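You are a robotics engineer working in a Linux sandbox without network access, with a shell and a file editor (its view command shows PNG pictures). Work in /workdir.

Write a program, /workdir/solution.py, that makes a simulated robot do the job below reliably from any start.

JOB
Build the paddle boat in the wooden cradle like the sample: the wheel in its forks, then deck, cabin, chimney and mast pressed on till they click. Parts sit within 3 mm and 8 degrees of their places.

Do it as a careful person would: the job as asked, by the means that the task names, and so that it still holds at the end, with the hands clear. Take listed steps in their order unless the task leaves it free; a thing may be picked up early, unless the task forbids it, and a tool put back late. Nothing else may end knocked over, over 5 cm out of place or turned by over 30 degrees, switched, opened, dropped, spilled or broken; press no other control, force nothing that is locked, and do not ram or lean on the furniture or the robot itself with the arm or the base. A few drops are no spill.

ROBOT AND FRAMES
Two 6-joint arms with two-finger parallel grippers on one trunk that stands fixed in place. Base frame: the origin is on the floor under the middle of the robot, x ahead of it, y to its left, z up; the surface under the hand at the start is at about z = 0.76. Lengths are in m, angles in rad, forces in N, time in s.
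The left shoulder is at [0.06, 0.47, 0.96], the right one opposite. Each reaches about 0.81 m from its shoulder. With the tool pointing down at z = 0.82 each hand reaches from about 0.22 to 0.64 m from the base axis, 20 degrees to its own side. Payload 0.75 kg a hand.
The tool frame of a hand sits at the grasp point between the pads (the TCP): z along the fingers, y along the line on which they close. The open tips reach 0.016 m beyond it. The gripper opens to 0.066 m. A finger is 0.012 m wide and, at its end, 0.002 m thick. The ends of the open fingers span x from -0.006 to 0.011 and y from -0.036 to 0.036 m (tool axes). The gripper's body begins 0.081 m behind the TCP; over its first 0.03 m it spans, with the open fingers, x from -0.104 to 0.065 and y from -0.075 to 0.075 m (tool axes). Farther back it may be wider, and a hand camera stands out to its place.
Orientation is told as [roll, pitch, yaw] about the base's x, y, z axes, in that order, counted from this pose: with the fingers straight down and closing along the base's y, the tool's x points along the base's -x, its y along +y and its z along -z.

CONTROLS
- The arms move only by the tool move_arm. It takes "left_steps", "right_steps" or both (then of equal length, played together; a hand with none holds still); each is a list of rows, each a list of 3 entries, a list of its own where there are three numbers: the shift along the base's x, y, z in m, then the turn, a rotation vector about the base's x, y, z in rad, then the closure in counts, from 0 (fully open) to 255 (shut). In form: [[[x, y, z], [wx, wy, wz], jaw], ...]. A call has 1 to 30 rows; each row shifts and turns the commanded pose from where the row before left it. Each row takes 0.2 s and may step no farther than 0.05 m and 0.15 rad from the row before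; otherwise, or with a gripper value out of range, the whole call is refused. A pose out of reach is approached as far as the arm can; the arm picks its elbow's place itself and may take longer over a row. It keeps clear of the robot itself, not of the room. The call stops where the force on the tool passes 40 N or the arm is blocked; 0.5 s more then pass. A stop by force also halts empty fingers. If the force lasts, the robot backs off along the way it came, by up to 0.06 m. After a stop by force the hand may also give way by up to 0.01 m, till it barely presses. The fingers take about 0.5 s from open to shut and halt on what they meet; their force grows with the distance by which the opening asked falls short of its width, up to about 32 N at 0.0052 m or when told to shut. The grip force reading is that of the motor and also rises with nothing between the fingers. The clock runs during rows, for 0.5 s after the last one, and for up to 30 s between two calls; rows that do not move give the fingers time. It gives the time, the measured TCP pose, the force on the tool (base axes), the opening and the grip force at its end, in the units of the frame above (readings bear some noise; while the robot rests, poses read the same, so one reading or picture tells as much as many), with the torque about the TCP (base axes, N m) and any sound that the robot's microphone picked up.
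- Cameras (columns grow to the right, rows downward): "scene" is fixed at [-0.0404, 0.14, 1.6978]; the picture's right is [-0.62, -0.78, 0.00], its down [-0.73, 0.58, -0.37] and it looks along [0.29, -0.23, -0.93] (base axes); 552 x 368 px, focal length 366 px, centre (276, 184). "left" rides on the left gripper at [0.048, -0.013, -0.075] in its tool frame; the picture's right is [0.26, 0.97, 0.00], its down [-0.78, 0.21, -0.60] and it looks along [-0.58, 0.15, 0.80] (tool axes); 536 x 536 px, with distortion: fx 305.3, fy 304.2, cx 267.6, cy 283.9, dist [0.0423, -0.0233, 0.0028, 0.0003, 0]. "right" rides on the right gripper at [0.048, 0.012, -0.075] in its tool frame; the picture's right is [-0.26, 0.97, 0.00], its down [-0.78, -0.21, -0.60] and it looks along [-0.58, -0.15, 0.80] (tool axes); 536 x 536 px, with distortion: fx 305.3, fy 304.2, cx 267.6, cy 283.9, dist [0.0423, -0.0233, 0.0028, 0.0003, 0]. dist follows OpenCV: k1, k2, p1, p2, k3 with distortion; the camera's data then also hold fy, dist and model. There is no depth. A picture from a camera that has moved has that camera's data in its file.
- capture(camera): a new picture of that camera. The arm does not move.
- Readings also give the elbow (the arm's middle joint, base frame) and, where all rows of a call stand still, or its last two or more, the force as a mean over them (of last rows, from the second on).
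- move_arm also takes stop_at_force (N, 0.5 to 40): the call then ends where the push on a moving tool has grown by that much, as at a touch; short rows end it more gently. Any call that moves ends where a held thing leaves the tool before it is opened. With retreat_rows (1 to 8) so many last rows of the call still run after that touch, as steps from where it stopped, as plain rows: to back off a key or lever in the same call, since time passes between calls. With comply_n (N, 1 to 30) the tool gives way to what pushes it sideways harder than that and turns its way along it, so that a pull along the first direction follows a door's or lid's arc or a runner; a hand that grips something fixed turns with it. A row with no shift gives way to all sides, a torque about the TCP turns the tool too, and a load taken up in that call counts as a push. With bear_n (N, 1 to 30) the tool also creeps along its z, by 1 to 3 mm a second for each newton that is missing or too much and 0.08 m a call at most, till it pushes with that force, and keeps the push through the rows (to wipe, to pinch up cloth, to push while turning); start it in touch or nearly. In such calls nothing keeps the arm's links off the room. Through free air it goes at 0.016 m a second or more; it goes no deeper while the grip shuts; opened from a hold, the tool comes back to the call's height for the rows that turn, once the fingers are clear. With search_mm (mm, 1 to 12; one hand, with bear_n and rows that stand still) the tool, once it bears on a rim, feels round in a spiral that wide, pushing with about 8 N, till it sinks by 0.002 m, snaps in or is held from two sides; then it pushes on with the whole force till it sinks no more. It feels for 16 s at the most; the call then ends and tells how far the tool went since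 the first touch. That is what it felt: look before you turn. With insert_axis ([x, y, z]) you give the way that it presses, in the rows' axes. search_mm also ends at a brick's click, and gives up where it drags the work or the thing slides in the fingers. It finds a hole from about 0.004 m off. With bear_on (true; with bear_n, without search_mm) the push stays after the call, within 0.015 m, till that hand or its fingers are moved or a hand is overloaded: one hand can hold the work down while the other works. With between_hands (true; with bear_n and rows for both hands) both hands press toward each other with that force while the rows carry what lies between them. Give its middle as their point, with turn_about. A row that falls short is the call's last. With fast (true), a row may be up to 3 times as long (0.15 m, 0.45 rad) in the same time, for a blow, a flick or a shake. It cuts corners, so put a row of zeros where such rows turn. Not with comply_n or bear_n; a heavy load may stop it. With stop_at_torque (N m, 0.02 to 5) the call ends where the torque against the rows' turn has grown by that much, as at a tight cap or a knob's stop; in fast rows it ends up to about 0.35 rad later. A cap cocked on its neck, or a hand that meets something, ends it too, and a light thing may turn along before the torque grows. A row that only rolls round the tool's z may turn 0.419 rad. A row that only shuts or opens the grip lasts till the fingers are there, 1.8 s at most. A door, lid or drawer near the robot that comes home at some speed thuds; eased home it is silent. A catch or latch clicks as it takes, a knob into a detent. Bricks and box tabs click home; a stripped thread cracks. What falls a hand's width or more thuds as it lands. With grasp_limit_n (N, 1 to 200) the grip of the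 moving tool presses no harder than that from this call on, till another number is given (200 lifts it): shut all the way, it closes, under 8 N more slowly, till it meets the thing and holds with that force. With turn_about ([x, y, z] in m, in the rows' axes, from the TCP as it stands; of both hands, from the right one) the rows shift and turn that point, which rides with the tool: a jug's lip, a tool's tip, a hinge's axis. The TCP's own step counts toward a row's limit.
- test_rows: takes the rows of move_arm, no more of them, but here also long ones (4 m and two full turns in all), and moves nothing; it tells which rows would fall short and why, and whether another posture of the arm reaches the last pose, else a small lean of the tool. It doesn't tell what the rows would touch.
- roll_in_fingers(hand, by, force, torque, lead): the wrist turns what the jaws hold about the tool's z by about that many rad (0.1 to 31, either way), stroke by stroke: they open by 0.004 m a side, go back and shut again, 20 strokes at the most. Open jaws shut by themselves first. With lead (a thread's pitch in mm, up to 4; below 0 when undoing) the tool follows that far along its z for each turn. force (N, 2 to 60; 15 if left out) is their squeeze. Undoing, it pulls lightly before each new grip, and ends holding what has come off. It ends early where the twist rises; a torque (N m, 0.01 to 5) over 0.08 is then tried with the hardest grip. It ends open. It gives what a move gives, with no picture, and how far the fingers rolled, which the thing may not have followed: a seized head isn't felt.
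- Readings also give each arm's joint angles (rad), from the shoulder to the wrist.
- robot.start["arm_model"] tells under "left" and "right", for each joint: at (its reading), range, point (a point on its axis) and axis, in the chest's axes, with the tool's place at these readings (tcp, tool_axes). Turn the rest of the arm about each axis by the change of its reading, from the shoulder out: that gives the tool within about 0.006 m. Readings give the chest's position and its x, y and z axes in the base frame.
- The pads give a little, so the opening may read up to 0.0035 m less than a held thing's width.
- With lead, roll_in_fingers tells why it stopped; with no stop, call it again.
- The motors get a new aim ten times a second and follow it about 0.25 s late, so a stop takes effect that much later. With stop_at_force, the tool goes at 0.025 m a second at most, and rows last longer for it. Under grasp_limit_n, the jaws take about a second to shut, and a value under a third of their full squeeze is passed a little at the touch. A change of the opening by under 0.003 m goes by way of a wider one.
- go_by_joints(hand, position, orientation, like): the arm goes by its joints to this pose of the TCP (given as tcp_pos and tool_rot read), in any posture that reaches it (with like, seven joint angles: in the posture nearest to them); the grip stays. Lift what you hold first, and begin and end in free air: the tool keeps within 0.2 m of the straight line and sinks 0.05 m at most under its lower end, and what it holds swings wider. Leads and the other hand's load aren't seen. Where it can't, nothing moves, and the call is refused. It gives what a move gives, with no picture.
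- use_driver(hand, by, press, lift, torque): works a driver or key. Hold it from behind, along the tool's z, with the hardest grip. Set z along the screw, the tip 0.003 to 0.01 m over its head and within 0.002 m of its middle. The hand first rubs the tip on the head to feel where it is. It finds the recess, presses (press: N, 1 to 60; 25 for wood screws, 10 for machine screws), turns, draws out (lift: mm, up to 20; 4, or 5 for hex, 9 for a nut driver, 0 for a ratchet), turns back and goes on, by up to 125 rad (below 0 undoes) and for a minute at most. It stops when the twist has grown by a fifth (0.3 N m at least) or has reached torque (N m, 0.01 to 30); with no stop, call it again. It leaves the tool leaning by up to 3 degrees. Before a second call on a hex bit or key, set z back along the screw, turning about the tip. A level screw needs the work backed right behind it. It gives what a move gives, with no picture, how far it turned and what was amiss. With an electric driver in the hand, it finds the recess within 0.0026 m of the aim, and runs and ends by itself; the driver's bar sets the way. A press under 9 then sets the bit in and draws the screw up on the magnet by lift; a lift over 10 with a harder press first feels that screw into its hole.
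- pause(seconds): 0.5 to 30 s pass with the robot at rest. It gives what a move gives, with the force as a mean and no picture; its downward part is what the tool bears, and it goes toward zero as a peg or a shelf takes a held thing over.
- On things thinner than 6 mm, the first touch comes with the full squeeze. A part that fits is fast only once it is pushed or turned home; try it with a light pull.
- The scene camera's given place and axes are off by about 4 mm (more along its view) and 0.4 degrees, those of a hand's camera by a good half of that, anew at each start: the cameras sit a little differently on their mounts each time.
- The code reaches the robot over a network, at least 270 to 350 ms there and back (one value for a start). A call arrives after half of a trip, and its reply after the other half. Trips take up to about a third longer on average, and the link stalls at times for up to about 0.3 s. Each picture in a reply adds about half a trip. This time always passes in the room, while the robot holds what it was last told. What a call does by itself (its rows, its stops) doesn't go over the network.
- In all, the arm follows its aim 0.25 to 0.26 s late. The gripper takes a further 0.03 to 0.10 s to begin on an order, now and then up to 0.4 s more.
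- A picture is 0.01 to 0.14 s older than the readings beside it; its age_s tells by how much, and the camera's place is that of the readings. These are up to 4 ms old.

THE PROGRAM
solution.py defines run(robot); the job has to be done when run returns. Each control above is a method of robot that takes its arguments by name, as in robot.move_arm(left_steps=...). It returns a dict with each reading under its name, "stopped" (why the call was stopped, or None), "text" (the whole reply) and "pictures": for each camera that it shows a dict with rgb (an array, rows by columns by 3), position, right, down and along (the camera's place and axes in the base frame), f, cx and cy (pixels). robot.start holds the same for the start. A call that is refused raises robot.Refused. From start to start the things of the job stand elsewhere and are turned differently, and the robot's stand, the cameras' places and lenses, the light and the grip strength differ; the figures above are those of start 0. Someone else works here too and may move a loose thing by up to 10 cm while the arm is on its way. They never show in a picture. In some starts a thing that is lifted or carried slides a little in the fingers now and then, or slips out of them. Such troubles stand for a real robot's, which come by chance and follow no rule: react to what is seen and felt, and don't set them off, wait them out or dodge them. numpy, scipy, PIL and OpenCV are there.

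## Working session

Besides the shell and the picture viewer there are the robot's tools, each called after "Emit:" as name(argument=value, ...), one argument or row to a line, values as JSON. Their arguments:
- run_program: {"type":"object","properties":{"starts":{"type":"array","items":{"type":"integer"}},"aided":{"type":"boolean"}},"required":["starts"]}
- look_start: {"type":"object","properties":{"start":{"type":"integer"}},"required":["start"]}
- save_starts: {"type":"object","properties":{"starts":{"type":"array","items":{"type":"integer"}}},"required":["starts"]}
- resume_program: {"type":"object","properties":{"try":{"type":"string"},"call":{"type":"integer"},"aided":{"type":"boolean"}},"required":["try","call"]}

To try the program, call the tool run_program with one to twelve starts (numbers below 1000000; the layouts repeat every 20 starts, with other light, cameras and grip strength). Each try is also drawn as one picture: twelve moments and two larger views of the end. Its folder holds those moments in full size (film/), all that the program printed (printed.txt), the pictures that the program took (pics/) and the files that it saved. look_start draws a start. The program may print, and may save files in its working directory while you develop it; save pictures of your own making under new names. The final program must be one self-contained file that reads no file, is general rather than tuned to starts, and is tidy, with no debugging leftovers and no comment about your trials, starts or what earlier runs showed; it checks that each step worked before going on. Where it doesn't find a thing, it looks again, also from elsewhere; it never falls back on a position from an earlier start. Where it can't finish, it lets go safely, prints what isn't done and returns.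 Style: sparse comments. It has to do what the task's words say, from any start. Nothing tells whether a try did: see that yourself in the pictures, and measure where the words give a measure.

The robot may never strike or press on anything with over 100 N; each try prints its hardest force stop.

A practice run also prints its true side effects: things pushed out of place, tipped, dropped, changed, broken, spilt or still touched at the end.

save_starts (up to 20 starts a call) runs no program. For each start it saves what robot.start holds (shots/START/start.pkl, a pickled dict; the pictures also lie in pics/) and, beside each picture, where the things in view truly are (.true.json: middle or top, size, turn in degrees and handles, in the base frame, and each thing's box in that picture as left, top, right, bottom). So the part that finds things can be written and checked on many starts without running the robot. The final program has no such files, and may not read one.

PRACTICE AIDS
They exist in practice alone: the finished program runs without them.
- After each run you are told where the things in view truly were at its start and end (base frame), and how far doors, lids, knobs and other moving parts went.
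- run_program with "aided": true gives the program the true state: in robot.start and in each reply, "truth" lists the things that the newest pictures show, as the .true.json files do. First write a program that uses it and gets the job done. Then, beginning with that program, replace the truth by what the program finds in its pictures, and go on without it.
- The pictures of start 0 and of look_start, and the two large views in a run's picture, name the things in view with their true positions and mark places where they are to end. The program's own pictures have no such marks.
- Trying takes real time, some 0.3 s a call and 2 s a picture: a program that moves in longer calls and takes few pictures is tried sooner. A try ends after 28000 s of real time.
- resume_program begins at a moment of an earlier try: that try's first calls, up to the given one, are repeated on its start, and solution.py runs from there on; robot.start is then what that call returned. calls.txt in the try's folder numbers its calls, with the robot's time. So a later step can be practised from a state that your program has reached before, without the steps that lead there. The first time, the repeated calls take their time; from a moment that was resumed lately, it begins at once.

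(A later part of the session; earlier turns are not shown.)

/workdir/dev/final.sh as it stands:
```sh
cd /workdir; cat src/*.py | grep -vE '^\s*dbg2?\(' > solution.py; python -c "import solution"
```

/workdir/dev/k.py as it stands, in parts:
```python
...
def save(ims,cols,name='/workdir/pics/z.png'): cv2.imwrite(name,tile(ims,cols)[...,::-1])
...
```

Emit:
run_program(
  starts=[9014,9006],
)

```text
start 9014: the program ran to its end; ended at 537 s after 214 calls; force stops 0; side effects: none; picture: runs/077_start9014/film.png
truly, at the start (base frame, m): red hull middle [0.401, 0.403, 0.774], turned -90.0 degrees; green paddle wheel middle [0.48, 0.31, 0.779], turned -90.0 degrees; yellow deck middle [0.36, -0.044, 0.766], turned -101.0 degrees; blue cabin middle [0.356, 0.154, 0.778], turned 154.0 degrees; orange chimney middle [0.505, 0.099, 0.782], turned 58.0 degrees; purple mast middle [0.373, 0.059, 0.772], turned 99.0 degrees; kitchen scale tare button middle [0.569, -0.105, 0.779], slid to -0.0 (shut 0.0, open 0.002); glued sample boat middle [0.552, 0.226, 0.817], turned -90.0 degrees; marker pen middle [0.605, 0.25, 0.769], turned -78.0 degrees; kitchen scale middle [0.655, -0.05, 0.769], turned -90.0 degrees; olive towel middle [0.745, 0.35, 0.781]
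truly, at the end (base frame, m): red hull middle [0.425, 0.164, 0.784], turned -90.0 degrees; green paddle wheel middle [0.424, 0.227, 0.791], turned -90.0 degrees; yellow deck middle [0.425, 0.164, 0.798], turned -90.0 degrees; blue cabin middle [0.425, 0.154, 0.816], turned 90.0 degrees; orange chimney middle [0.505, 0.099, 0.782], turned 58.0 degrees; purple mast middle [0.369, 0.224, 0.768], turned -6.0 degrees; glued sample boat middle [0.552, 0.226, 0.817], turned -90.0 degrees; marker pen middle [0.605, 0.25, 0.769], turned -78.0 degrees
truly, parts that move: kitchen scale tare button slides from 0 (shut) to 2 (open) mm: -0 at the start, -0 to -0 on the way, -0 at the end; sealer timer turns from -120 (shut) to 120 (open) degrees: -51.4 at the start, -51.4 to -51.4 on the way, -51.4 at the end; tool cupboard door turns from 0 (shut) to 108 (open) degrees: 0 at the start, 0 to 0 on the way, 0 at the end; top stock drawer slides from 0 (shut) to 475 (open) mm: 0 at the start, 0 to 0 on the way, 0 at the end
INJECT deck [ 1.3 -3.   0. ] snaps 0
thumb deck None clicked True 1 0
INJECT cabin [-0.4  0.6  0. ] snaps 1
SKIP cabin press
the cabin does not click
STOP 2 0
Not fitted: chimney, mast
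calls 214 pictures 73 real 768 cpu 132

start 9006: the program ran to its end; ended at 526 s after 211 calls; force stops 0; side effects: none; picture: runs/077_start9006/film.png
truly, at the start (base frame, m): red hull middle [0.355, 0.258, 0.774], turned 20.0 degrees; green paddle wheel middle [0.409, 0.104, 0.779], turned -128.0 degrees; yellow deck middle [0.307, -0.251, 0.766], turned -101.0 degrees; blue cabin middle [0.526, -0.115, 0.778], turned -55.0 degrees; orange chimney middle [0.462, -0.193, 0.782], turned 91.0 degrees; purple mast middle [0.405, -0.159, 0.768], turned -19.0 degrees; kitchen scale tare button middle [0.519, -0.305, 0.779], slid to -0.0 (shut 0.0, open 0.002); glued sample boat middle [0.502, 0.026, 0.817], turned -90.0 degrees; kitchen scale middle [0.605, -0.25, 0.769], turned -90.0 degrees; marker pen middle [0.555, 0.05, 0.769], turned -78.0 degrees; sealer timer middle [0.727, -0.167, 0.79], turned to -51.4 degrees (shut -120.0, open 120.0); olive towel middle [0.695, 0.149, 0.781]
truly, at the end (base frame, m): red hull middle [0.374, -0.037, 0.784], turned -90.0 degrees; green paddle wheel middle [0.374, 0.026, 0.791], turned -90.0 degrees; yellow deck middle [0.375, -0.037, 0.798], turned -90.0 degrees; blue cabin middle [0.375, -0.047, 0.816], turned -90.0 degrees; orange chimney middle [0.462, -0.193, 0.782], turned 91.0 degrees; purple mast middle [0.29, 0.005, 0.764], turned -173.0 degrees; kitchen scale tare button middle [0.519, -0.305, 0.779], slid to -0.0 (shut 0.0, open 0.002); kitchen scale middle [0.605, -0.25, 0.769], turned -90.0 degrees
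truly, parts that move: kitchen scale tare button slides from 0 (shut) to 2 (open) mm: -0 at the start, -0 to -0 on the way, -0 at the end; sealer timer turns from -120 (shut) to 120 (open) degrees: -51.4 at the start, -51.4 to -51.4 on the way, -51.4 at the end; tool cupboard door turns from 0 (shut) to 108 (open) degrees: 0 at the start, 0 to 0 on the way, 0 at the end; top stock drawer slides from 0 (shut) to 475 (open) mm: 0 at the start, 0 to 0 on the way, 0 at the end; second stock drawer slides from 0 (shut) to 475 (open) mm: 0 at the start, 0 to 0 on the way, 0 at the end
INJECT deck [ 0.9 -3.2  0. ] snaps 0
thumb deck None clicked True 1 0
INJECT cabin [0.7 0.8 0. ] snaps 1
SKIP cabin press
the cabin does not click
STOP 2 0
Not fitted: chimney, mast
calls 211 pictures 73 real 755 cpu 125
```

```bash
cd /workdir; sh dev/final.sh
```

```text
(no output)
```

```bash
cd /workdir; sh dev/final.sh; diff solution.py keep/final075.py; grep -c "dbg\|INJECT\|_inj" solution.py; awk 'length>120' solution.py | wc -l; grep -n "open(\|pickle\|imread\|np.load" solution.py; cp solution.py keep/final078.py; cp -r src keep/src078; ls -d runs/*start95* 2>/dev/null
```

```text
516c516
<         self.in_place = self.clicked = self.jammed = False
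---
>         self.in_place = self.clicked = False
527c527
<         self.clicked, self.jammed, self.misses = False, False, 0
---
>         self.clicked, self.misses = False, 0
2086d2085
< BOW = (64, 0, 0)
2482,2483c2481
<         near = world.alike(part, lowered, home, *((5, 12) if part.clicked else (2.8, 6)))
<         fitted = part.in_place = seen and near and not part.jammed
---
>         fitted = part.in_place = seen and world.alike(part, lowered, home, *((5, 12) if part.clicked else (2.8, 6)))
2515c2513
<     def thumb(self, part, tops=None):
---
>     def thumb(self, part):
2518c2516
<         for top, turn, lean in itertools.product(tops or TOPS[part.name], range(0, 360, 30), (0, 12, -12, 25, -25)):
---
>         for top, turn, lean in itertools.product(TOPS[part.name], range(0, 360, 30), (0, 12, -12, 25, -25)):
2540,2549d2537
<     def insist(self, part):
<         """Sees to a part that did not click when pressed. The deck may rest on its bow; else it is fitted anew."""
<         world = self.world
<         if part is world.deck:
<             self.thumb(part, [BOW])
<         if not part.clicked:
<             part.in_place, part.jammed = False, True
<             world.grow_boat(world.boat.pose)
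<             raise Trouble(f"the {part.name} does not click")
< 
2560,2561d2547
<                 if part is parts[0] and not part.clicked and link.snaps - link.pops < len(parts):
<                     self.insist(part)
0
0
```

Emit:
run_program(
  starts=[9501,9503,9504,9506,9508,9511,9513,9514,9516,9519],
)

```text
start 9501: the program ran to its end; ended at 831 s after 332 calls; force stops 0; side effects: none; picture: runs/078_start9501/film.png
truly, at the start (base frame, m): red hull middle [0.393, 0.327, 0.774], turned -9.0 degrees; green paddle wheel middle [0.471, 0.204, 0.779], turned -105.0 degrees; yellow deck middle [0.415, -0.221, 0.766], turned 169.0 degrees; blue cabin middle [0.471, -0.087, 0.778], turned -14.0 degrees; orange chimney middle [0.582, -0.024, 0.782], turned -106.0 degrees; purple mast middle [0.438, 0.009, 0.774], turned -126.0 degrees; glued sample boat middle [0.552, 0.126, 0.817], turned -90.0 degrees; marker pen middle [0.605, 0.15, 0.769], turned -78.0 degrees; kitchen scale tare button middle [0.569, -0.205, 0.779], slid to -0.0 (shut 0.0, open 0.002); kitchen scale middle [0.655, -0.15, 0.769], turned -90.0 degrees; olive towel middle [0.745, 0.25, 0.781]
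truly, at the end (base frame, m): red hull middle [0.426, 0.065, 0.784], turned -90.0 degrees; green paddle wheel middle [0.426, 0.128, 0.791], turned -90.0 degrees; yellow deck middle [0.426, 0.065, 0.798], turned -90.0 degrees; blue cabin middle [0.426, 0.054, 0.816], turned 90.0 degrees; orange chimney middle [0.426, 0.09, 0.82], turned -172.0 degrees; purple mast middle [0.426, 0.026, 0.831], turned 91.0 degrees; kitchen scale tare button middle [0.569, -0.205, 0.779], slid to -0.0 (shut 0.0, open 0.002); glued sample boat middle [0.552, 0.126, 0.817], turned -90.0 degrees
truly, parts that move: kitchen scale tare button slides from 0 (shut) to 2 (open) mm: -0 at the start, -0 to -0 on the way, -0 at the end; sealer timer turns from -120 (shut) to 120 (open) degrees: -51.4 at the start, -51.4 to -51.4 on the way, -51.4 at the end; sealer arm turns from -20 (shut) to 0 (open) degrees: -20 at the start, -20 to -20 on the way, -20 at the end
the hull is not where it was
The boat is built.

start 9503: the program ran to its end; ended at 905 s after 363 calls; force stops 0; side effects: none; picture: runs/078_start9503/film.png
truly, at the start (base frame, m): red hull middle [0.369, 0.31, 0.774], turned 168.0 degrees; green paddle wheel middle [0.32, 0.146, 0.779], turned -71.0 degrees; yellow deck middle [0.285, -0.199, 0.766], turned -90.0 degrees; blue cabin middle [0.399, -0.274, 0.778], turned 35.0 degrees; orange chimney middle [0.369, 0.055, 0.792], turned -83.0 degrees; purple mast middle [0.428, -0.016, 0.77], turned 0.0 degrees; glued sample boat middle [0.502, 0.076, 0.817], turned -90.0 degrees; marker pen middle [0.555, 0.1, 0.769], turned -78.0 degrees; kitchen scale tare button middle [0.519, -0.255, 0.779], slid to -0.0 (shut 0.0, open 0.002)
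truly, at the end (base frame, m): red hull middle [0.375, 0.014, 0.784], turned -91.0 degrees; green paddle wheel middle [0.376, 0.077, 0.791], turned -91.0 degrees; yellow deck middle [0.375, 0.014, 0.798], turned -90.0 degrees; blue cabin middle [0.375, 0.004, 0.816], turned 90.0 degrees; orange chimney middle [0.375, 0.04, 0.82], turned 168.0 degrees; purple mast middle [0.374, -0.024, 0.831], turned 90.0 degrees; kitchen scale tare button middle [0.519, -0.255, 0.779], slid to -0.0 (shut 0.0, open 0.002); kitchen scale middle [0.605, -0.2, 0.769], turned -90.0 degrees; glued sample boat middle [0.502, 0.076, 0.817], turned -90.0 degrees
truly, parts that move: kitchen scale tare button slides from 0 (shut) to 2 (open) mm: -0 at the start, -0 to -0 on the way, -0 at the end; sealer timer turns from -120 (shut) to 120 (open) degrees: -51.4 at the start, -51.4 to -51.4 on the way, -51.4 at the end; sealer arm turns from -20 (shut) to 0 (open) degrees: -20 at the start, -20 to -20 on the way, -20 at the end
The boat is built.

start 9504: the program ran to its end; ended at 871 s after 351 calls; force stops 0; side effects: none; picture: runs/078_start9504/film.png
truly, at the start (base frame, m): red hull middle [0.337, 0.387, 0.774], turned -60.0 degrees; green paddle wheel middle [0.423, 0.248, 0.779], turned -90.0 degrees; yellow deck middle [0.372, -0.047, 0.766], turned 23.0 degrees; blue cabin middle [0.478, 0.054, 0.778], turned 74.0 degrees; orange chimney middle [0.309, -0.148, 0.782], turned -84.0 degrees; purple mast middle [0.376, 0.074, 0.774], turned -41.0 degrees; kitchen scale tare button middle [0.519, -0.155, 0.779], slid to -0.0 (shut 0.0, open 0.002); glued sample boat middle [0.502, 0.176, 0.817], turned -90.0 degrees; kitchen scale middle [0.605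, -0.1, 0.769], turned -90.0 degrees; marker pen middle [0.555, 0.2, 0.769], turned -78.0 degrees; sealer timer middle [0.727, -0.016, 0.79], turned to -51.4 degrees (shut -120.0, open 120.0); olive towel middle [0.695, 0.3, 0.781]
truly, at the end (base frame, m): red hull middle [0.374, 0.115, 0.784], turned -90.0 degrees; green paddle wheel middle [0.375, 0.178, 0.791], turned -90.0 degrees; yellow deck middle [0.374, 0.115, 0.798], turned -90.0 degrees; blue cabin middle [0.374, 0.105, 0.816], turned 91.0 degrees; orange chimney middle [0.374, 0.141, 0.82], turned -110.0 degrees; purple mast middle [0.374, 0.077, 0.831], turned 90.0 degrees; glued sample boat middle [0.502, 0.176, 0.817], turned -90.0 degrees; kitchen scale tare button middle [0.519, -0.155, 0.779], slid to -0.0 (shut 0.0, open 0.002); marker pen middle [0.555, 0.2, 0.769], turned -78.0 degrees
truly, parts that move: kitchen scale tare button slides from 0 (shut) to 2 (open) mm: -0 at the start, -0 to -0 on the way, -0 at the end; sealer timer turns from -120 (shut) to 120 (open) degrees: -51.4 at the start, -51.4 to -51.4 on the way, -51.4 at the end; tool cupboard door turns from 0 (shut) to 108 (open) degrees: 0 at the start, 0 to 0 on the way, 0 at the end; top stock drawer slides from 0 (shut) to 475 (open) mm: 0 at the start, 0 to 0 on the way, 0 at the end; second stock drawer slides from 0 (shut) to 475 (open) mm: 0 at the start, 0 to 0 on the way, 0 at the end; sealer arm turns from -20 (shut) to 0 (open) degrees: -20 at the start, -20 to -20 on the way, -20 at the end
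The boat is built.

start 9506: the program ran to its end; ended at 739 s after 293 calls; force stops 0; side effects: none; picture: runs/078_start9506/film.png
truly, at the start (base frame, m): red hull middle [0.355, 0.258, 0.774], turned 20.0 degrees; green paddle wheel middle [0.409, 0.104, 0.779], turned -128.0 degrees; yellow deck middle [0.307, -0.251, 0.766], turned -101.0 degrees; blue cabin middle [0.526, -0.115, 0.778], turned -55.0 degrees; orange chimney middle [0.462, -0.193, 0.782], turned 91.0 degrees; purple mast middle [0.405, -0.159, 0.768], turned -19.0 degrees; glued sample boat middle [0.502, 0.026, 0.817], turned -90.0 degrees; kitchen scale tare button middle [0.519, -0.305, 0.779], slid to -0.0 (shut 0.0, open 0.002); marker pen middle [0.555, 0.05, 0.769], turned -78.0 degrees; kitchen scale middle [0.605, -0.25, 0.769], turned -90.0 degrees
truly, at the end (base frame, m): red hull middle [0.375, -0.037, 0.784], turned -90.0 degrees; green paddle wheel middle [0.374, 0.026, 0.791], turned -90.0 degrees; yellow deck middle [0.375, -0.037, 0.798], turned -90.0 degrees; blue cabin middle [0.375, -0.047, 0.816], turned -90.0 degrees; orange chimney middle [0.375, -0.011, 0.82], turned 138.0 degrees; purple mast middle [0.375, -0.075, 0.831], turned 92.0 degrees; kitchen scale tare button middle [0.519, -0.305, 0.779], slid to -0.0 (shut 0.0, open 0.002); kitchen scale middle [0.605, -0.25, 0.769], turned -90.0 degrees
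truly, parts that move: kitchen scale tare button slides from 0 (shut) to 2 (open) mm: -0 at the start, -0 to -0 on the way, -0 at the end; sealer timer turns from -120 (shut) to 120 (open) degrees: -51.4 at the start, -51.4 to -51.4 on the way, -51.4 at the end; sealer arm turns from -20 (shut) to 0 (open) degrees: -20 at the start, -20 to -20 on the way, -20 at the end
The boat is built.

start 9508: the program ran to its end; ended at 658 s after 260 calls; force stops 0; side effects: none; picture: runs/078_start9508/film.png
truly, at the start (base frame, m): red hull middle [0.462, 0.225, 0.774], turned -179.0 degrees; green paddle wheel middle [0.377, 0.148, 0.779], turned -85.0 degrees; yellow deck middle [0.259, -0.205, 0.766], turned -93.0 degrees; blue cabin middle [0.403, -0.074, 0.778], turned 151.0 degrees; orange chimney middle [0.46, -0.062, 0.782], turned 66.0 degrees; purple mast middle [0.36, -0.127, 0.764], turned 119.0 degrees; glued sample boat middle [0.452, 0.076, 0.817], turned -90.0 degrees; kitchen scale tare button middle [0.469, -0.255, 0.779], slid to -0.0 (shut 0.0, open 0.002); marker pen middle [0.505, 0.1, 0.769], turned -78.0 degrees; kitchen scale middle [0.555, -0.2, 0.769], turned -90.0 degrees; olive towel middle [0.645, 0.199, 0.781]; sealer timer middle [0.677, -0.117, 0.79], turned to -51.4 degrees (shut -120.0, open 120.0)
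truly, at the end (base frame, m): red hull middle [0.325, 0.014, 0.784], turned -90.0 degrees; green paddle wheel middle [0.324, 0.077, 0.791], turned -90.0 degrees; yellow deck middle [0.325, 0.014, 0.798], turned -91.0 degrees; blue cabin middle [0.325, 0.003, 0.816], turned -91.0 degrees; orange chimney middle [0.325, 0.039, 0.82], turned 95.0 degrees; purple mast middle [0.324, -0.024, 0.831], turned 90.0 degrees; kitchen scale tare button middle [0.469, -0.255, 0.779], slid to -0.0 (shut 0.0, open 0.002); kitchen scale middle [0.555, -0.2, 0.769], turned -90.0 degrees; glued sample boat middle [0.452, 0.076, 0.817], turned -90.0 degrees; marker pen middle [0.505, 0.1, 0.769], turned -78.0 degrees
truly, parts that move: kitchen scale tare button slides from 0 (shut) to 2 (open) mm: -0 at the start, -0 to -0 on the way, -0 at the end; sealer timer turns from -120 (shut) to 120 (open) degrees: -51.4 at the start, -51.4 to -51.4 on the way, -51.4 at the end; sealer arm turns from -20 (shut) to 0 (open) degrees: -20 at the start, -20 to -20 on the way, -20 at the end; top stock drawer slides from 0 (shut) to 475 (open) mm: 0 at the start, 0 to 0 on the way, 0 at the end
The boat is built.

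start 9511: the program ran to its end; ended at 794 s after 312 calls; force stops 0; side effects: none; picture: runs/078_start9511/film.png
truly, at the start (base frame, m): red hull middle [0.497, 0.341, 0.774], turned -173.0 degrees; green paddle wheel middle [0.407, 0.257, 0.779], turned -95.0 degrees; yellow deck middle [0.302, -0.107, 0.766], turned -92.0 degrees; blue cabin middle [0.535, 0.039, 0.778], turned -61.0 degrees; orange chimney middle [0.306, 0.057, 0.782], turned -28.0 degrees; purple mast middle [0.316, 0.142, 0.768], turned -69.0 degrees; glued sample boat middle [0.502, 0.176, 0.817], turned -90.0 degrees; kitchen scale tare button middle [0.519, -0.155, 0.779], slid to -0.0 (shut 0.0, open 0.002); marker pen middle [0.555, 0.2, 0.769], turned -78.0 degrees; kitchen scale middle [0.605, -0.1, 0.769], turned -90.0 degrees; olive towel middle [0.695, 0.3, 0.781]; sealer timer middle [0.727, -0.016, 0.79], turned to -51.4 degrees (shut -120.0, open 120.0)
truly, at the end (base frame, m): red hull middle [0.375, 0.115, 0.784], turned -90.0 degrees; green paddle wheel middle [0.374, 0.179, 0.791], turned -90.0 degrees; yellow deck middle [0.375, 0.115, 0.798], turned -90.0 degrees; blue cabin middle [0.375, 0.105, 0.816], turned -91.0 degrees; orange chimney middle [0.375, 0.141, 0.82], turned -69.0 degrees; purple mast middle [0.375, 0.077, 0.831], turned 90.0 degrees; glued sample boat middle [0.502, 0.176, 0.817], turned -90.0 degrees; marker pen middle [0.555, 0.2, 0.769], turned -78.0 degrees; kitchen scale tare button middle [0.519, -0.155, 0.779], slid to -0.0 (shut 0.0, open 0.002)
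truly, parts that move: kitchen scale tare button slides from 0 (shut) to 2 (open) mm: -0 at the start, -0 to -0 on the way, -0 at the end; sealer timer turns from -120 (shut) to 120 (open) degrees: -51.4 at the start, -51.4 to -51.4 on the way, -51.4 at the end; sealer arm turns from -20 (shut) to 0 (open) degrees: -20 at the start, -20 to -20 on the way, -20 at the end
the cabin is not in the fingers as it was
The boat is built.

start 9513: the program ran to its end; ended at 623 s after 252 calls; force stops 0; side effects: none; picture: runs/078_start9513/film.png
truly, at the start (base frame, m): red hull middle [0.338, 0.244, 0.774], turned -85.0 degrees; green paddle wheel middle [0.43, 0.16, 0.779], turned -90.0 degrees; yellow deck middle [0.305, -0.195, 0.766], turned -83.0 degrees; blue cabin middle [0.475, -0.062, 0.778], turned 124.0 degrees; orange chimney middle [0.287, -0.022, 0.782], turned -126.0 degrees; purple mast middle [0.413, -0.182, 0.764], turned -33.0 degrees; kitchen scale tare button middle [0.519, -0.255, 0.779], slid to -0.0 (shut 0.0, open 0.002); glued sample boat middle [0.502, 0.076, 0.817], turned -90.0 degrees; kitchen scale middle [0.605, -0.2, 0.769], turned -90.0 degrees; marker pen middle [0.555, 0.1, 0.769], turned -78.0 degrees
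truly, at the end (base frame, m): red hull middle [0.374, 0.014, 0.784], turned -90.0 degrees; green paddle wheel middle [0.373, 0.078, 0.791], turned -90.0 degrees; yellow deck middle [0.374, 0.014, 0.798], turned -90.0 degrees; blue cabin middle [0.374, 0.004, 0.816], turned 90.0 degrees; orange chimney middle [0.374, 0.04, 0.82], turned -153.0 degrees; purple mast middle [0.375, -0.024, 0.831], turned 90.0 degrees; kitchen scale tare button middle [0.519, -0.255, 0.779], slid to -0.0 (shut 0.0, open 0.002); glued sample boat middle [0.502, 0.076, 0.817], turned -90.0 degrees; kitchen scale middle [0.605, -0.2, 0.769], turned -90.0 degrees
truly, parts that move: kitchen scale tare button slides from 0 (shut) to 2 (open) mm: -0 at the start, -0 to -0 on the way, -0 at the end; sealer timer turns from -120 (shut) to 120 (open) degrees: -51.4 at the start, -51.4 to -51.4 on the way, -51.4 at the end; sealer arm turns from -20 (shut) to 0 (open) degrees: -20 at the start, -20 to -20 on the way, -20 at the end
The boat is built.

start 9514: the program ran to its end; ended at 915 s after 379 calls; force stops 0; side effects: none; picture: runs/078_start9514/film.png
truly, at the start (base frame, m): red hull middle [0.401, 0.403, 0.774], turned -90.0 degrees; green paddle wheel middle [0.48, 0.31, 0.779], turned -90.0 degrees; yellow deck middle [0.36, -0.044, 0.766], turned -101.0 degrees; blue cabin middle [0.356, 0.154, 0.778], turned 154.0 degrees; orange chimney middle [0.505, 0.099, 0.782], turned 58.0 degrees; purple mast middle [0.373, 0.059, 0.772], turned 99.0 degrees; kitchen scale tare button middle [0.569, -0.105, 0.779], slid to -0.0 (shut 0.0, open 0.002); glued sample boat middle [0.552, 0.226, 0.817], turned -90.0 degrees; kitchen scale middle [0.655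, -0.05, 0.769], turned -90.0 degrees; olive towel middle [0.745, 0.349, 0.781]
truly, at the end (base frame, m): red hull middle [0.425, 0.163, 0.784], turned -90.0 degrees; green paddle wheel middle [0.427, 0.226, 0.791], turned -91.0 degrees; yellow deck middle [0.425, 0.163, 0.798], turned -91.0 degrees; blue cabin middle [0.425, 0.153, 0.816], turned 90.0 degrees; orange chimney middle [0.426, 0.189, 0.82], turned 6.0 degrees; purple mast middle [0.425, 0.125, 0.831], turned 89.0 degrees; glued sample boat middle [0.552, 0.226, 0.817], turned -90.0 degrees
truly, parts that move: kitchen scale tare button slides from 0 (shut) to 2 (open) mm: -0 at the start, -0 to -0 on the way, -0 at the end; sealer timer turns from -120 (shut) to 120 (open) degrees: -51.4 at the start, -51.4 to -51.4 on the way, -51.4 at the end; sealer arm turns from -20 (shut) to 0 (open) degrees: -20 at the start, -20 to -20 on the way, -20 at the end
the wheel does not sit in its place
The boat is built.

start 9516: the program ran to its end; ended at 650 s after 258 calls; force stops 0; side effects: none; picture: runs/078_start9516/film.png
truly, at the start (base frame, m): red hull middle [0.387, 0.371, 0.774], turned 32.0 degrees; green paddle wheel middle [0.418, 0.249, 0.779], turned -86.0 degrees; yellow deck middle [0.302, -0.086, 0.766], turned -95.0 degrees; blue cabin middle [0.425, -0.043, 0.778], turned -145.0 degrees; orange chimney middle [0.447, 0.139, 0.782], turned -109.0 degrees; purple mast middle [0.442, -0.186, 0.764], turned 174.0 degrees; glued sample boat middle [0.502, 0.176, 0.817], turned -90.0 degrees; kitchen scale tare button middle [0.519, -0.155, 0.779], slid to -0.0 (shut 0.0, open 0.002); marker pen middle [0.555, 0.2, 0.769], turned -78.0 degrees; kitchen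 scale middle [0.605, -0.1, 0.769], turned -90.0 degrees; olive towel middle [0.695, 0.3, 0.781]
truly, at the end (base frame, m): red hull middle [0.375, 0.115, 0.784], turned -90.0 degrees; green paddle wheel middle [0.376, 0.178, 0.791], turned -90.0 degrees; yellow deck middle [0.375, 0.115, 0.798], turned -90.0 degrees; blue cabin middle [0.375, 0.104, 0.816], turned -90.0 degrees; orange chimney middle [0.375, 0.14, 0.82], turned 138.0 degrees; purple mast middle [0.375, 0.076, 0.831], turned 91.0 degrees; glued sample boat middle [0.502, 0.176, 0.817], turned -90.0 degrees; kitchen scale tare button middle [0.519, -0.155, 0.779], slid to -0.0 (shut 0.0, open 0.002); marker pen middle [0.555, 0.2, 0.769], turned -78.0 degrees
truly, parts that move: kitchen scale tare button slides from 0 (shut) to 2 (open) mm: -0 at the start, -0 to -0 on the way, -0 at the end; sealer timer turns from -120 (shut) to 120 (open) degrees: -51.4 at the start, -51.4 to -51.4 on the way, -51.4 at the end; sealer arm turns from -20 (shut) to 0 (open) degrees: -20 at the start, -20 to -20 on the way, -20 at the end
The boat is built.

start 9519: the program ran to its end; ended at 714 s after 291 calls; force stops 0; side effects: none; picture: runs/078_start9519/film.png
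truly, at the start (base frame, m): red hull middle [0.358, 0.337, 0.774], turned 94.0 degrees; green paddle wheel middle [0.443, 0.25, 0.779], turned -88.0 degrees; yellow deck middle [0.354, -0.098, 0.766], turned -101.0 degrees; blue cabin middle [0.501, -0.029, 0.778], turned 60.0 degrees; orange chimney middle [0.428, -0.069, 0.782], turned -148.0 degrees; purple mast middle [0.433, 0.097, 0.774], turned -67.0 degrees; glued sample boat middle [0.552, 0.176, 0.817], turned -90.0 degrees; marker pen middle [0.605, 0.2, 0.769], turned -78.0 degrees; olive towel middle [0.745, 0.3, 0.781]; kitchen scale tare button middle [0.569, -0.155, 0.779], slid to -0.0 (shut 0.0, open 0.002)
truly, at the end (base frame, m): red hull middle [0.425, 0.115, 0.784], turned -89.0 degrees; green paddle wheel middle [0.424, 0.178, 0.791], turned -89.0 degrees; yellow deck middle [0.425, 0.115, 0.798], turned -90.0 degrees; blue cabin middle [0.426, 0.104, 0.816], turned 91.0 degrees; orange chimney middle [0.425, 0.14, 0.82], turned 174.0 degrees; purple mast middle [0.426, 0.076, 0.831], turned 89.0 degrees; glued sample boat middle [0.552, 0.176, 0.817], turned -90.0 degrees; kitchen scale tare button middle [0.569, -0.155, 0.779], slid to -0.0 (shut 0.0, open 0.002); marker pen middle [0.605, 0.2, 0.769], turned -78.0 degrees
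truly, parts that move: kitchen scale tare button slides from 0 (shut) to 2 (open) mm: -0 at the start, -0 to -0 on the way, -0 at the end; sealer timer turns from -120 (shut) to 120 (open) degrees: -51.4 at the start, -51.4 to -51.4 on the way, -51.4 at the end; sealer arm turns from -20 (shut) to 0 (open) degrees: -20 at the start, -20 to -20 on the way, -20 at the end
The boat is built.
```

```bash
cd /workdir/dev; cmp ../solution.py ../runs/078_start9501/solution.py && echo same; cat > ends078.py <<'E'
import glob
from PIL import Image, ImageDraw
rs=sorted(glob.glob('/workdir/runs/078_*'))
im=Image.new('RGB',(420*4,280*3))
for i,r in enumerate(rs):
    p=Image.open(sorted(glob.glob(r+'/film/11_*.png'))[0]).convert('RGB').resize((420,280))
    ImageDraw.Draw(p).text((4,4),r[-4:],fill=(255,0,255)); im.paste(p,((i%4)*420,(i//4)*280))
im.save('ends078.png')
for r,a,b in (('9511',0.52,0.88),('9514',0.25,0.6)):
    fs=sorted(glob.glob(f'/workdir/runs/078_start{r}/pics/*.png')); fs=fs[int(a*len(fs)):int(b*len(fs))][:48]
    W=200; im=Image.new('RGB',(W*8,W*((len(fs)+7)//8)))
    for i,f in enumerate(fs):
        p=Image.open(f).convert('RGB').resize((W,W)); ImageDraw.Draw(p).text((3,3),f.split('/')[-1][:-4],fill=(255,0,255)); im.paste(p,((i%8)*W,(i//8)*W))
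    im.save(f's{r}.png')
E
python3 ends078.py
```

```text
same
```

View /workdir/dev/ends078.png

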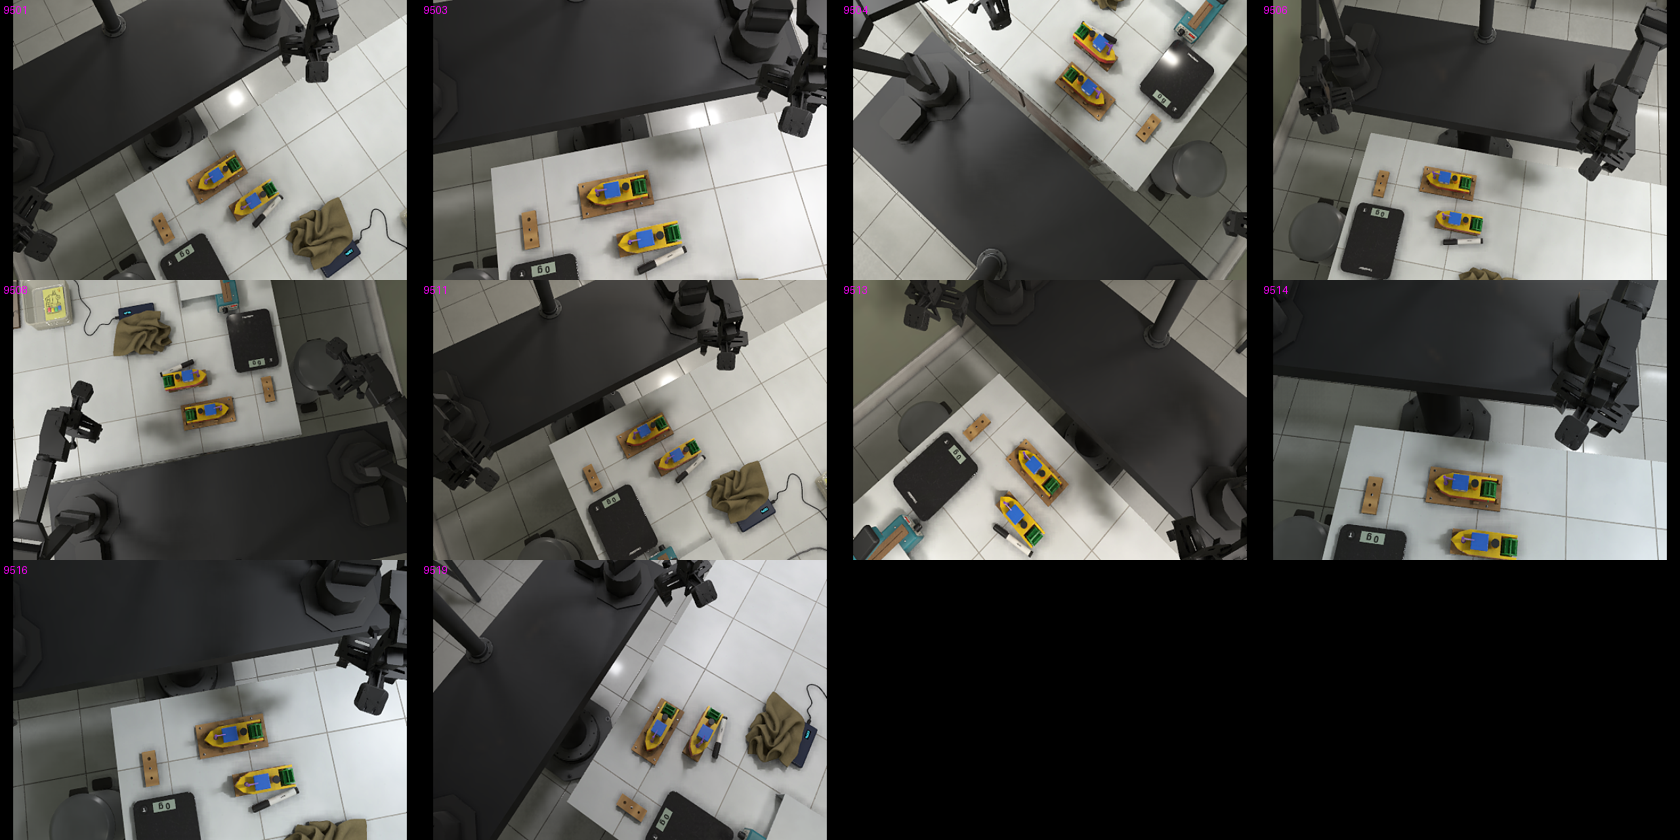

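View /workdir/dev/s9511.png

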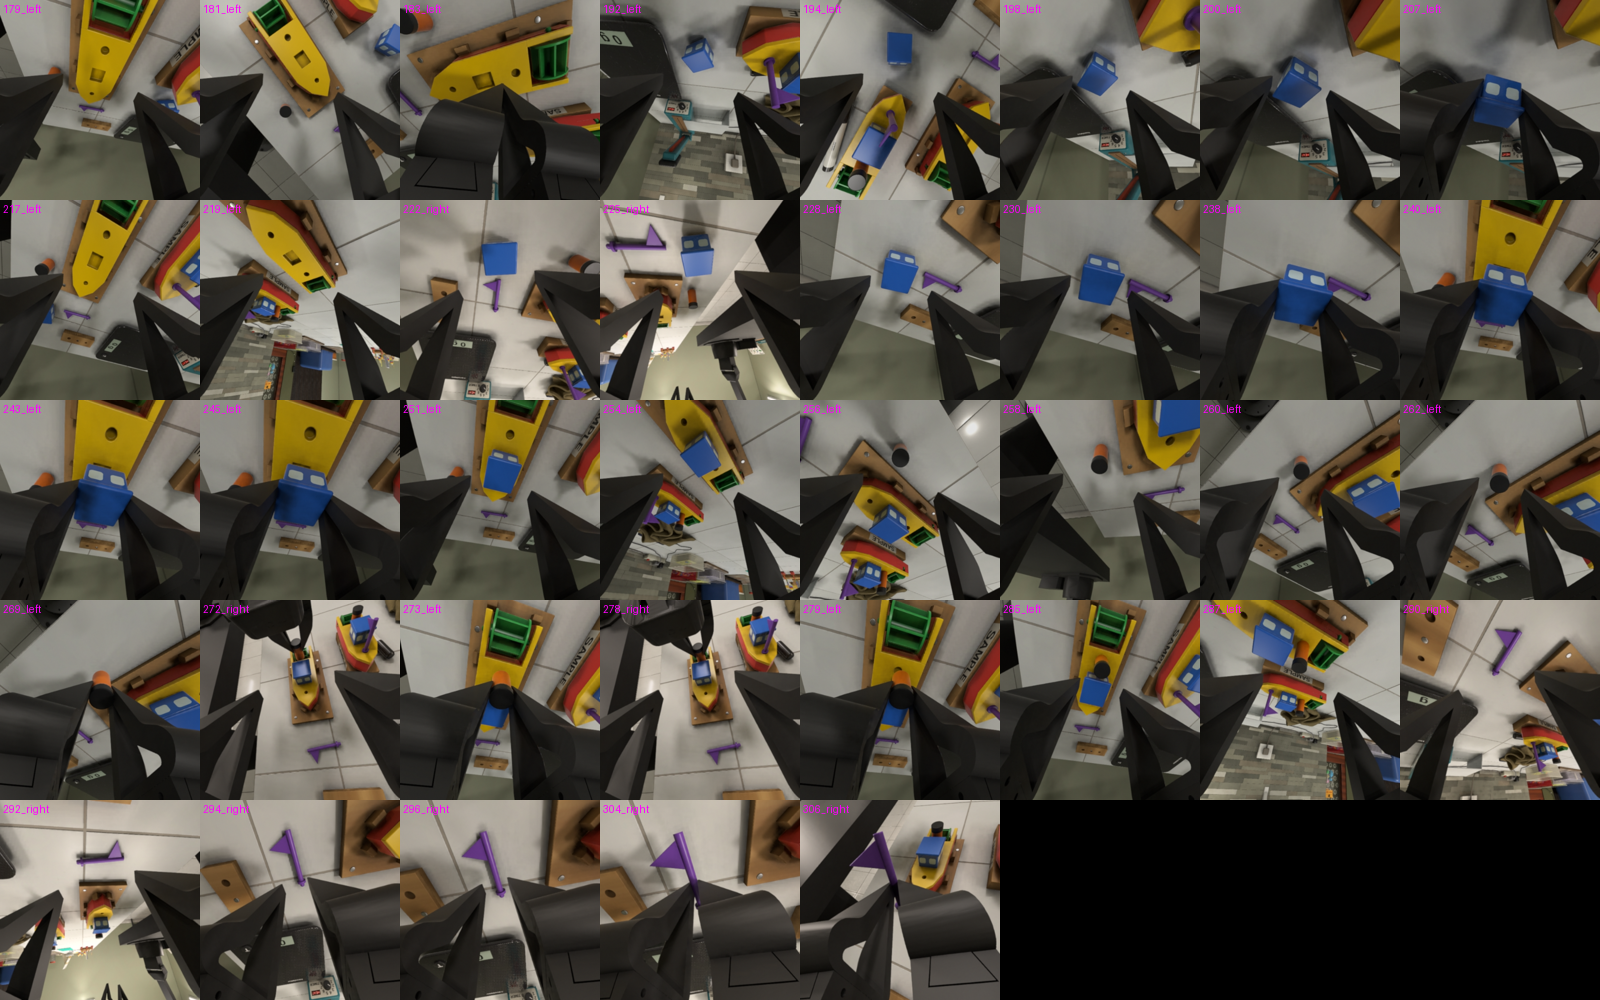

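View /workdir/dev/s9514.png

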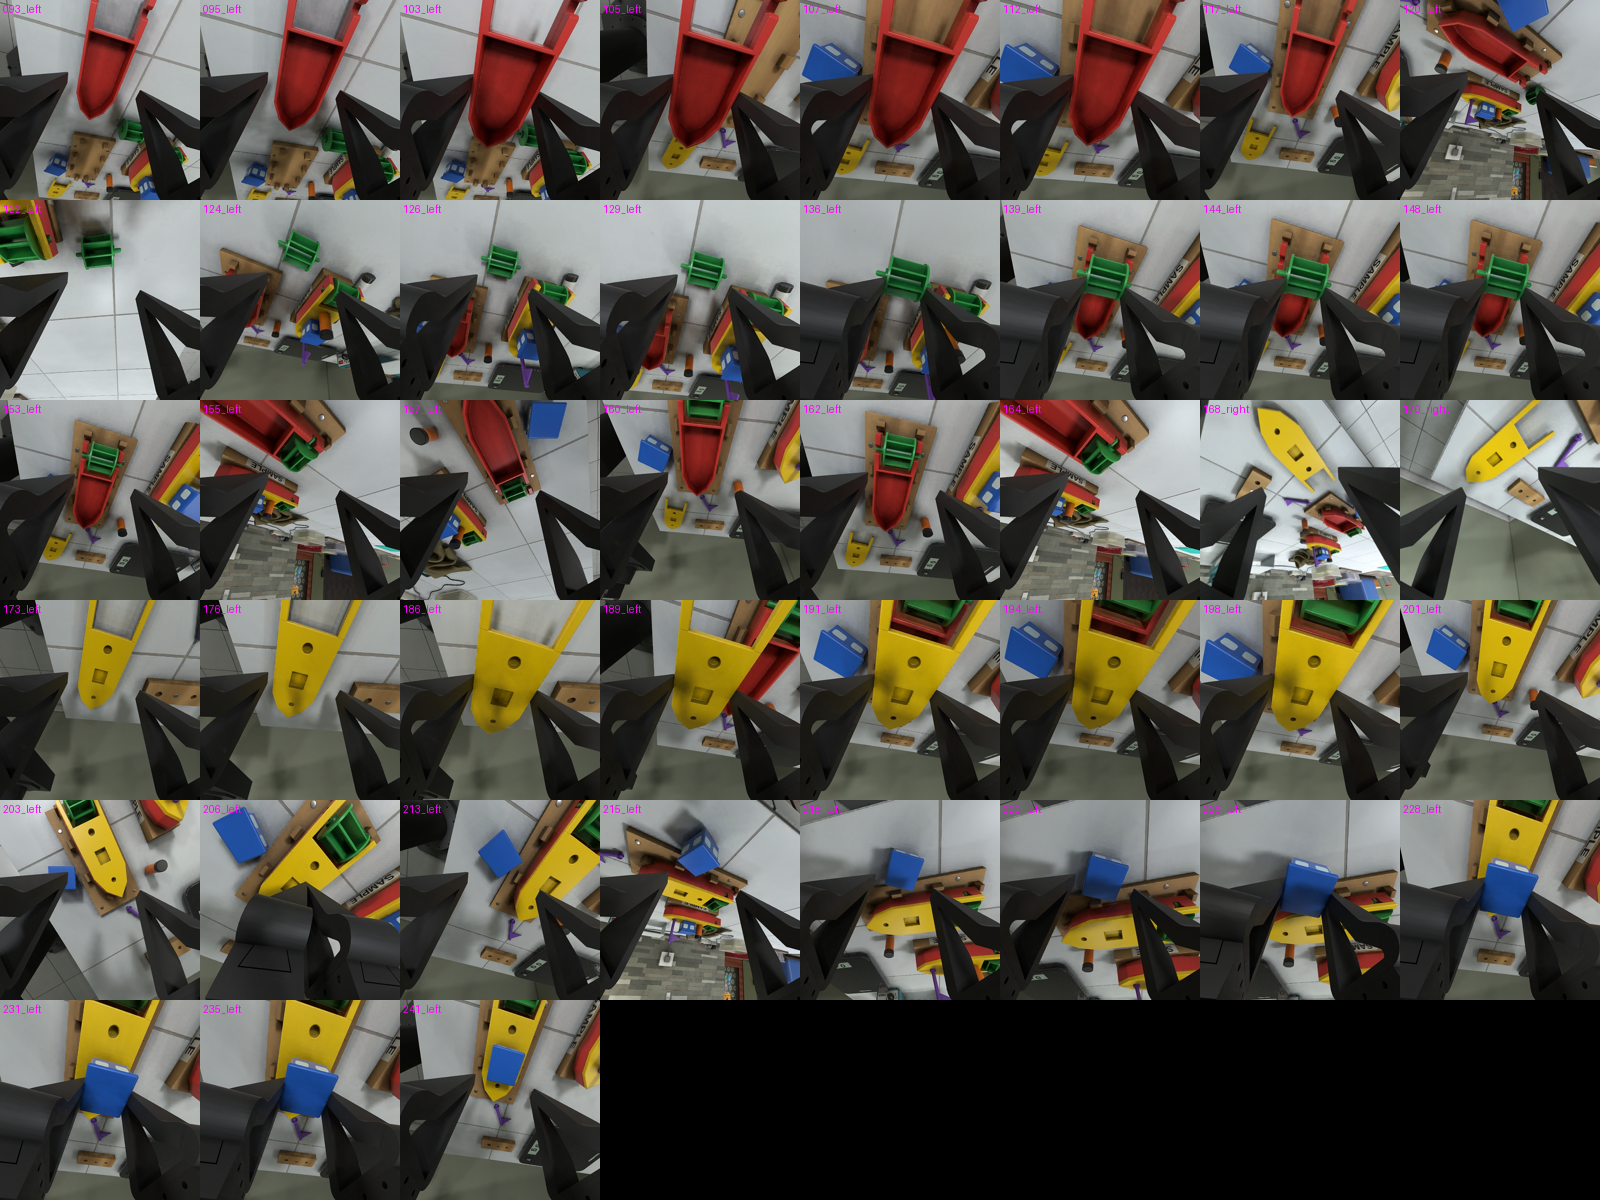

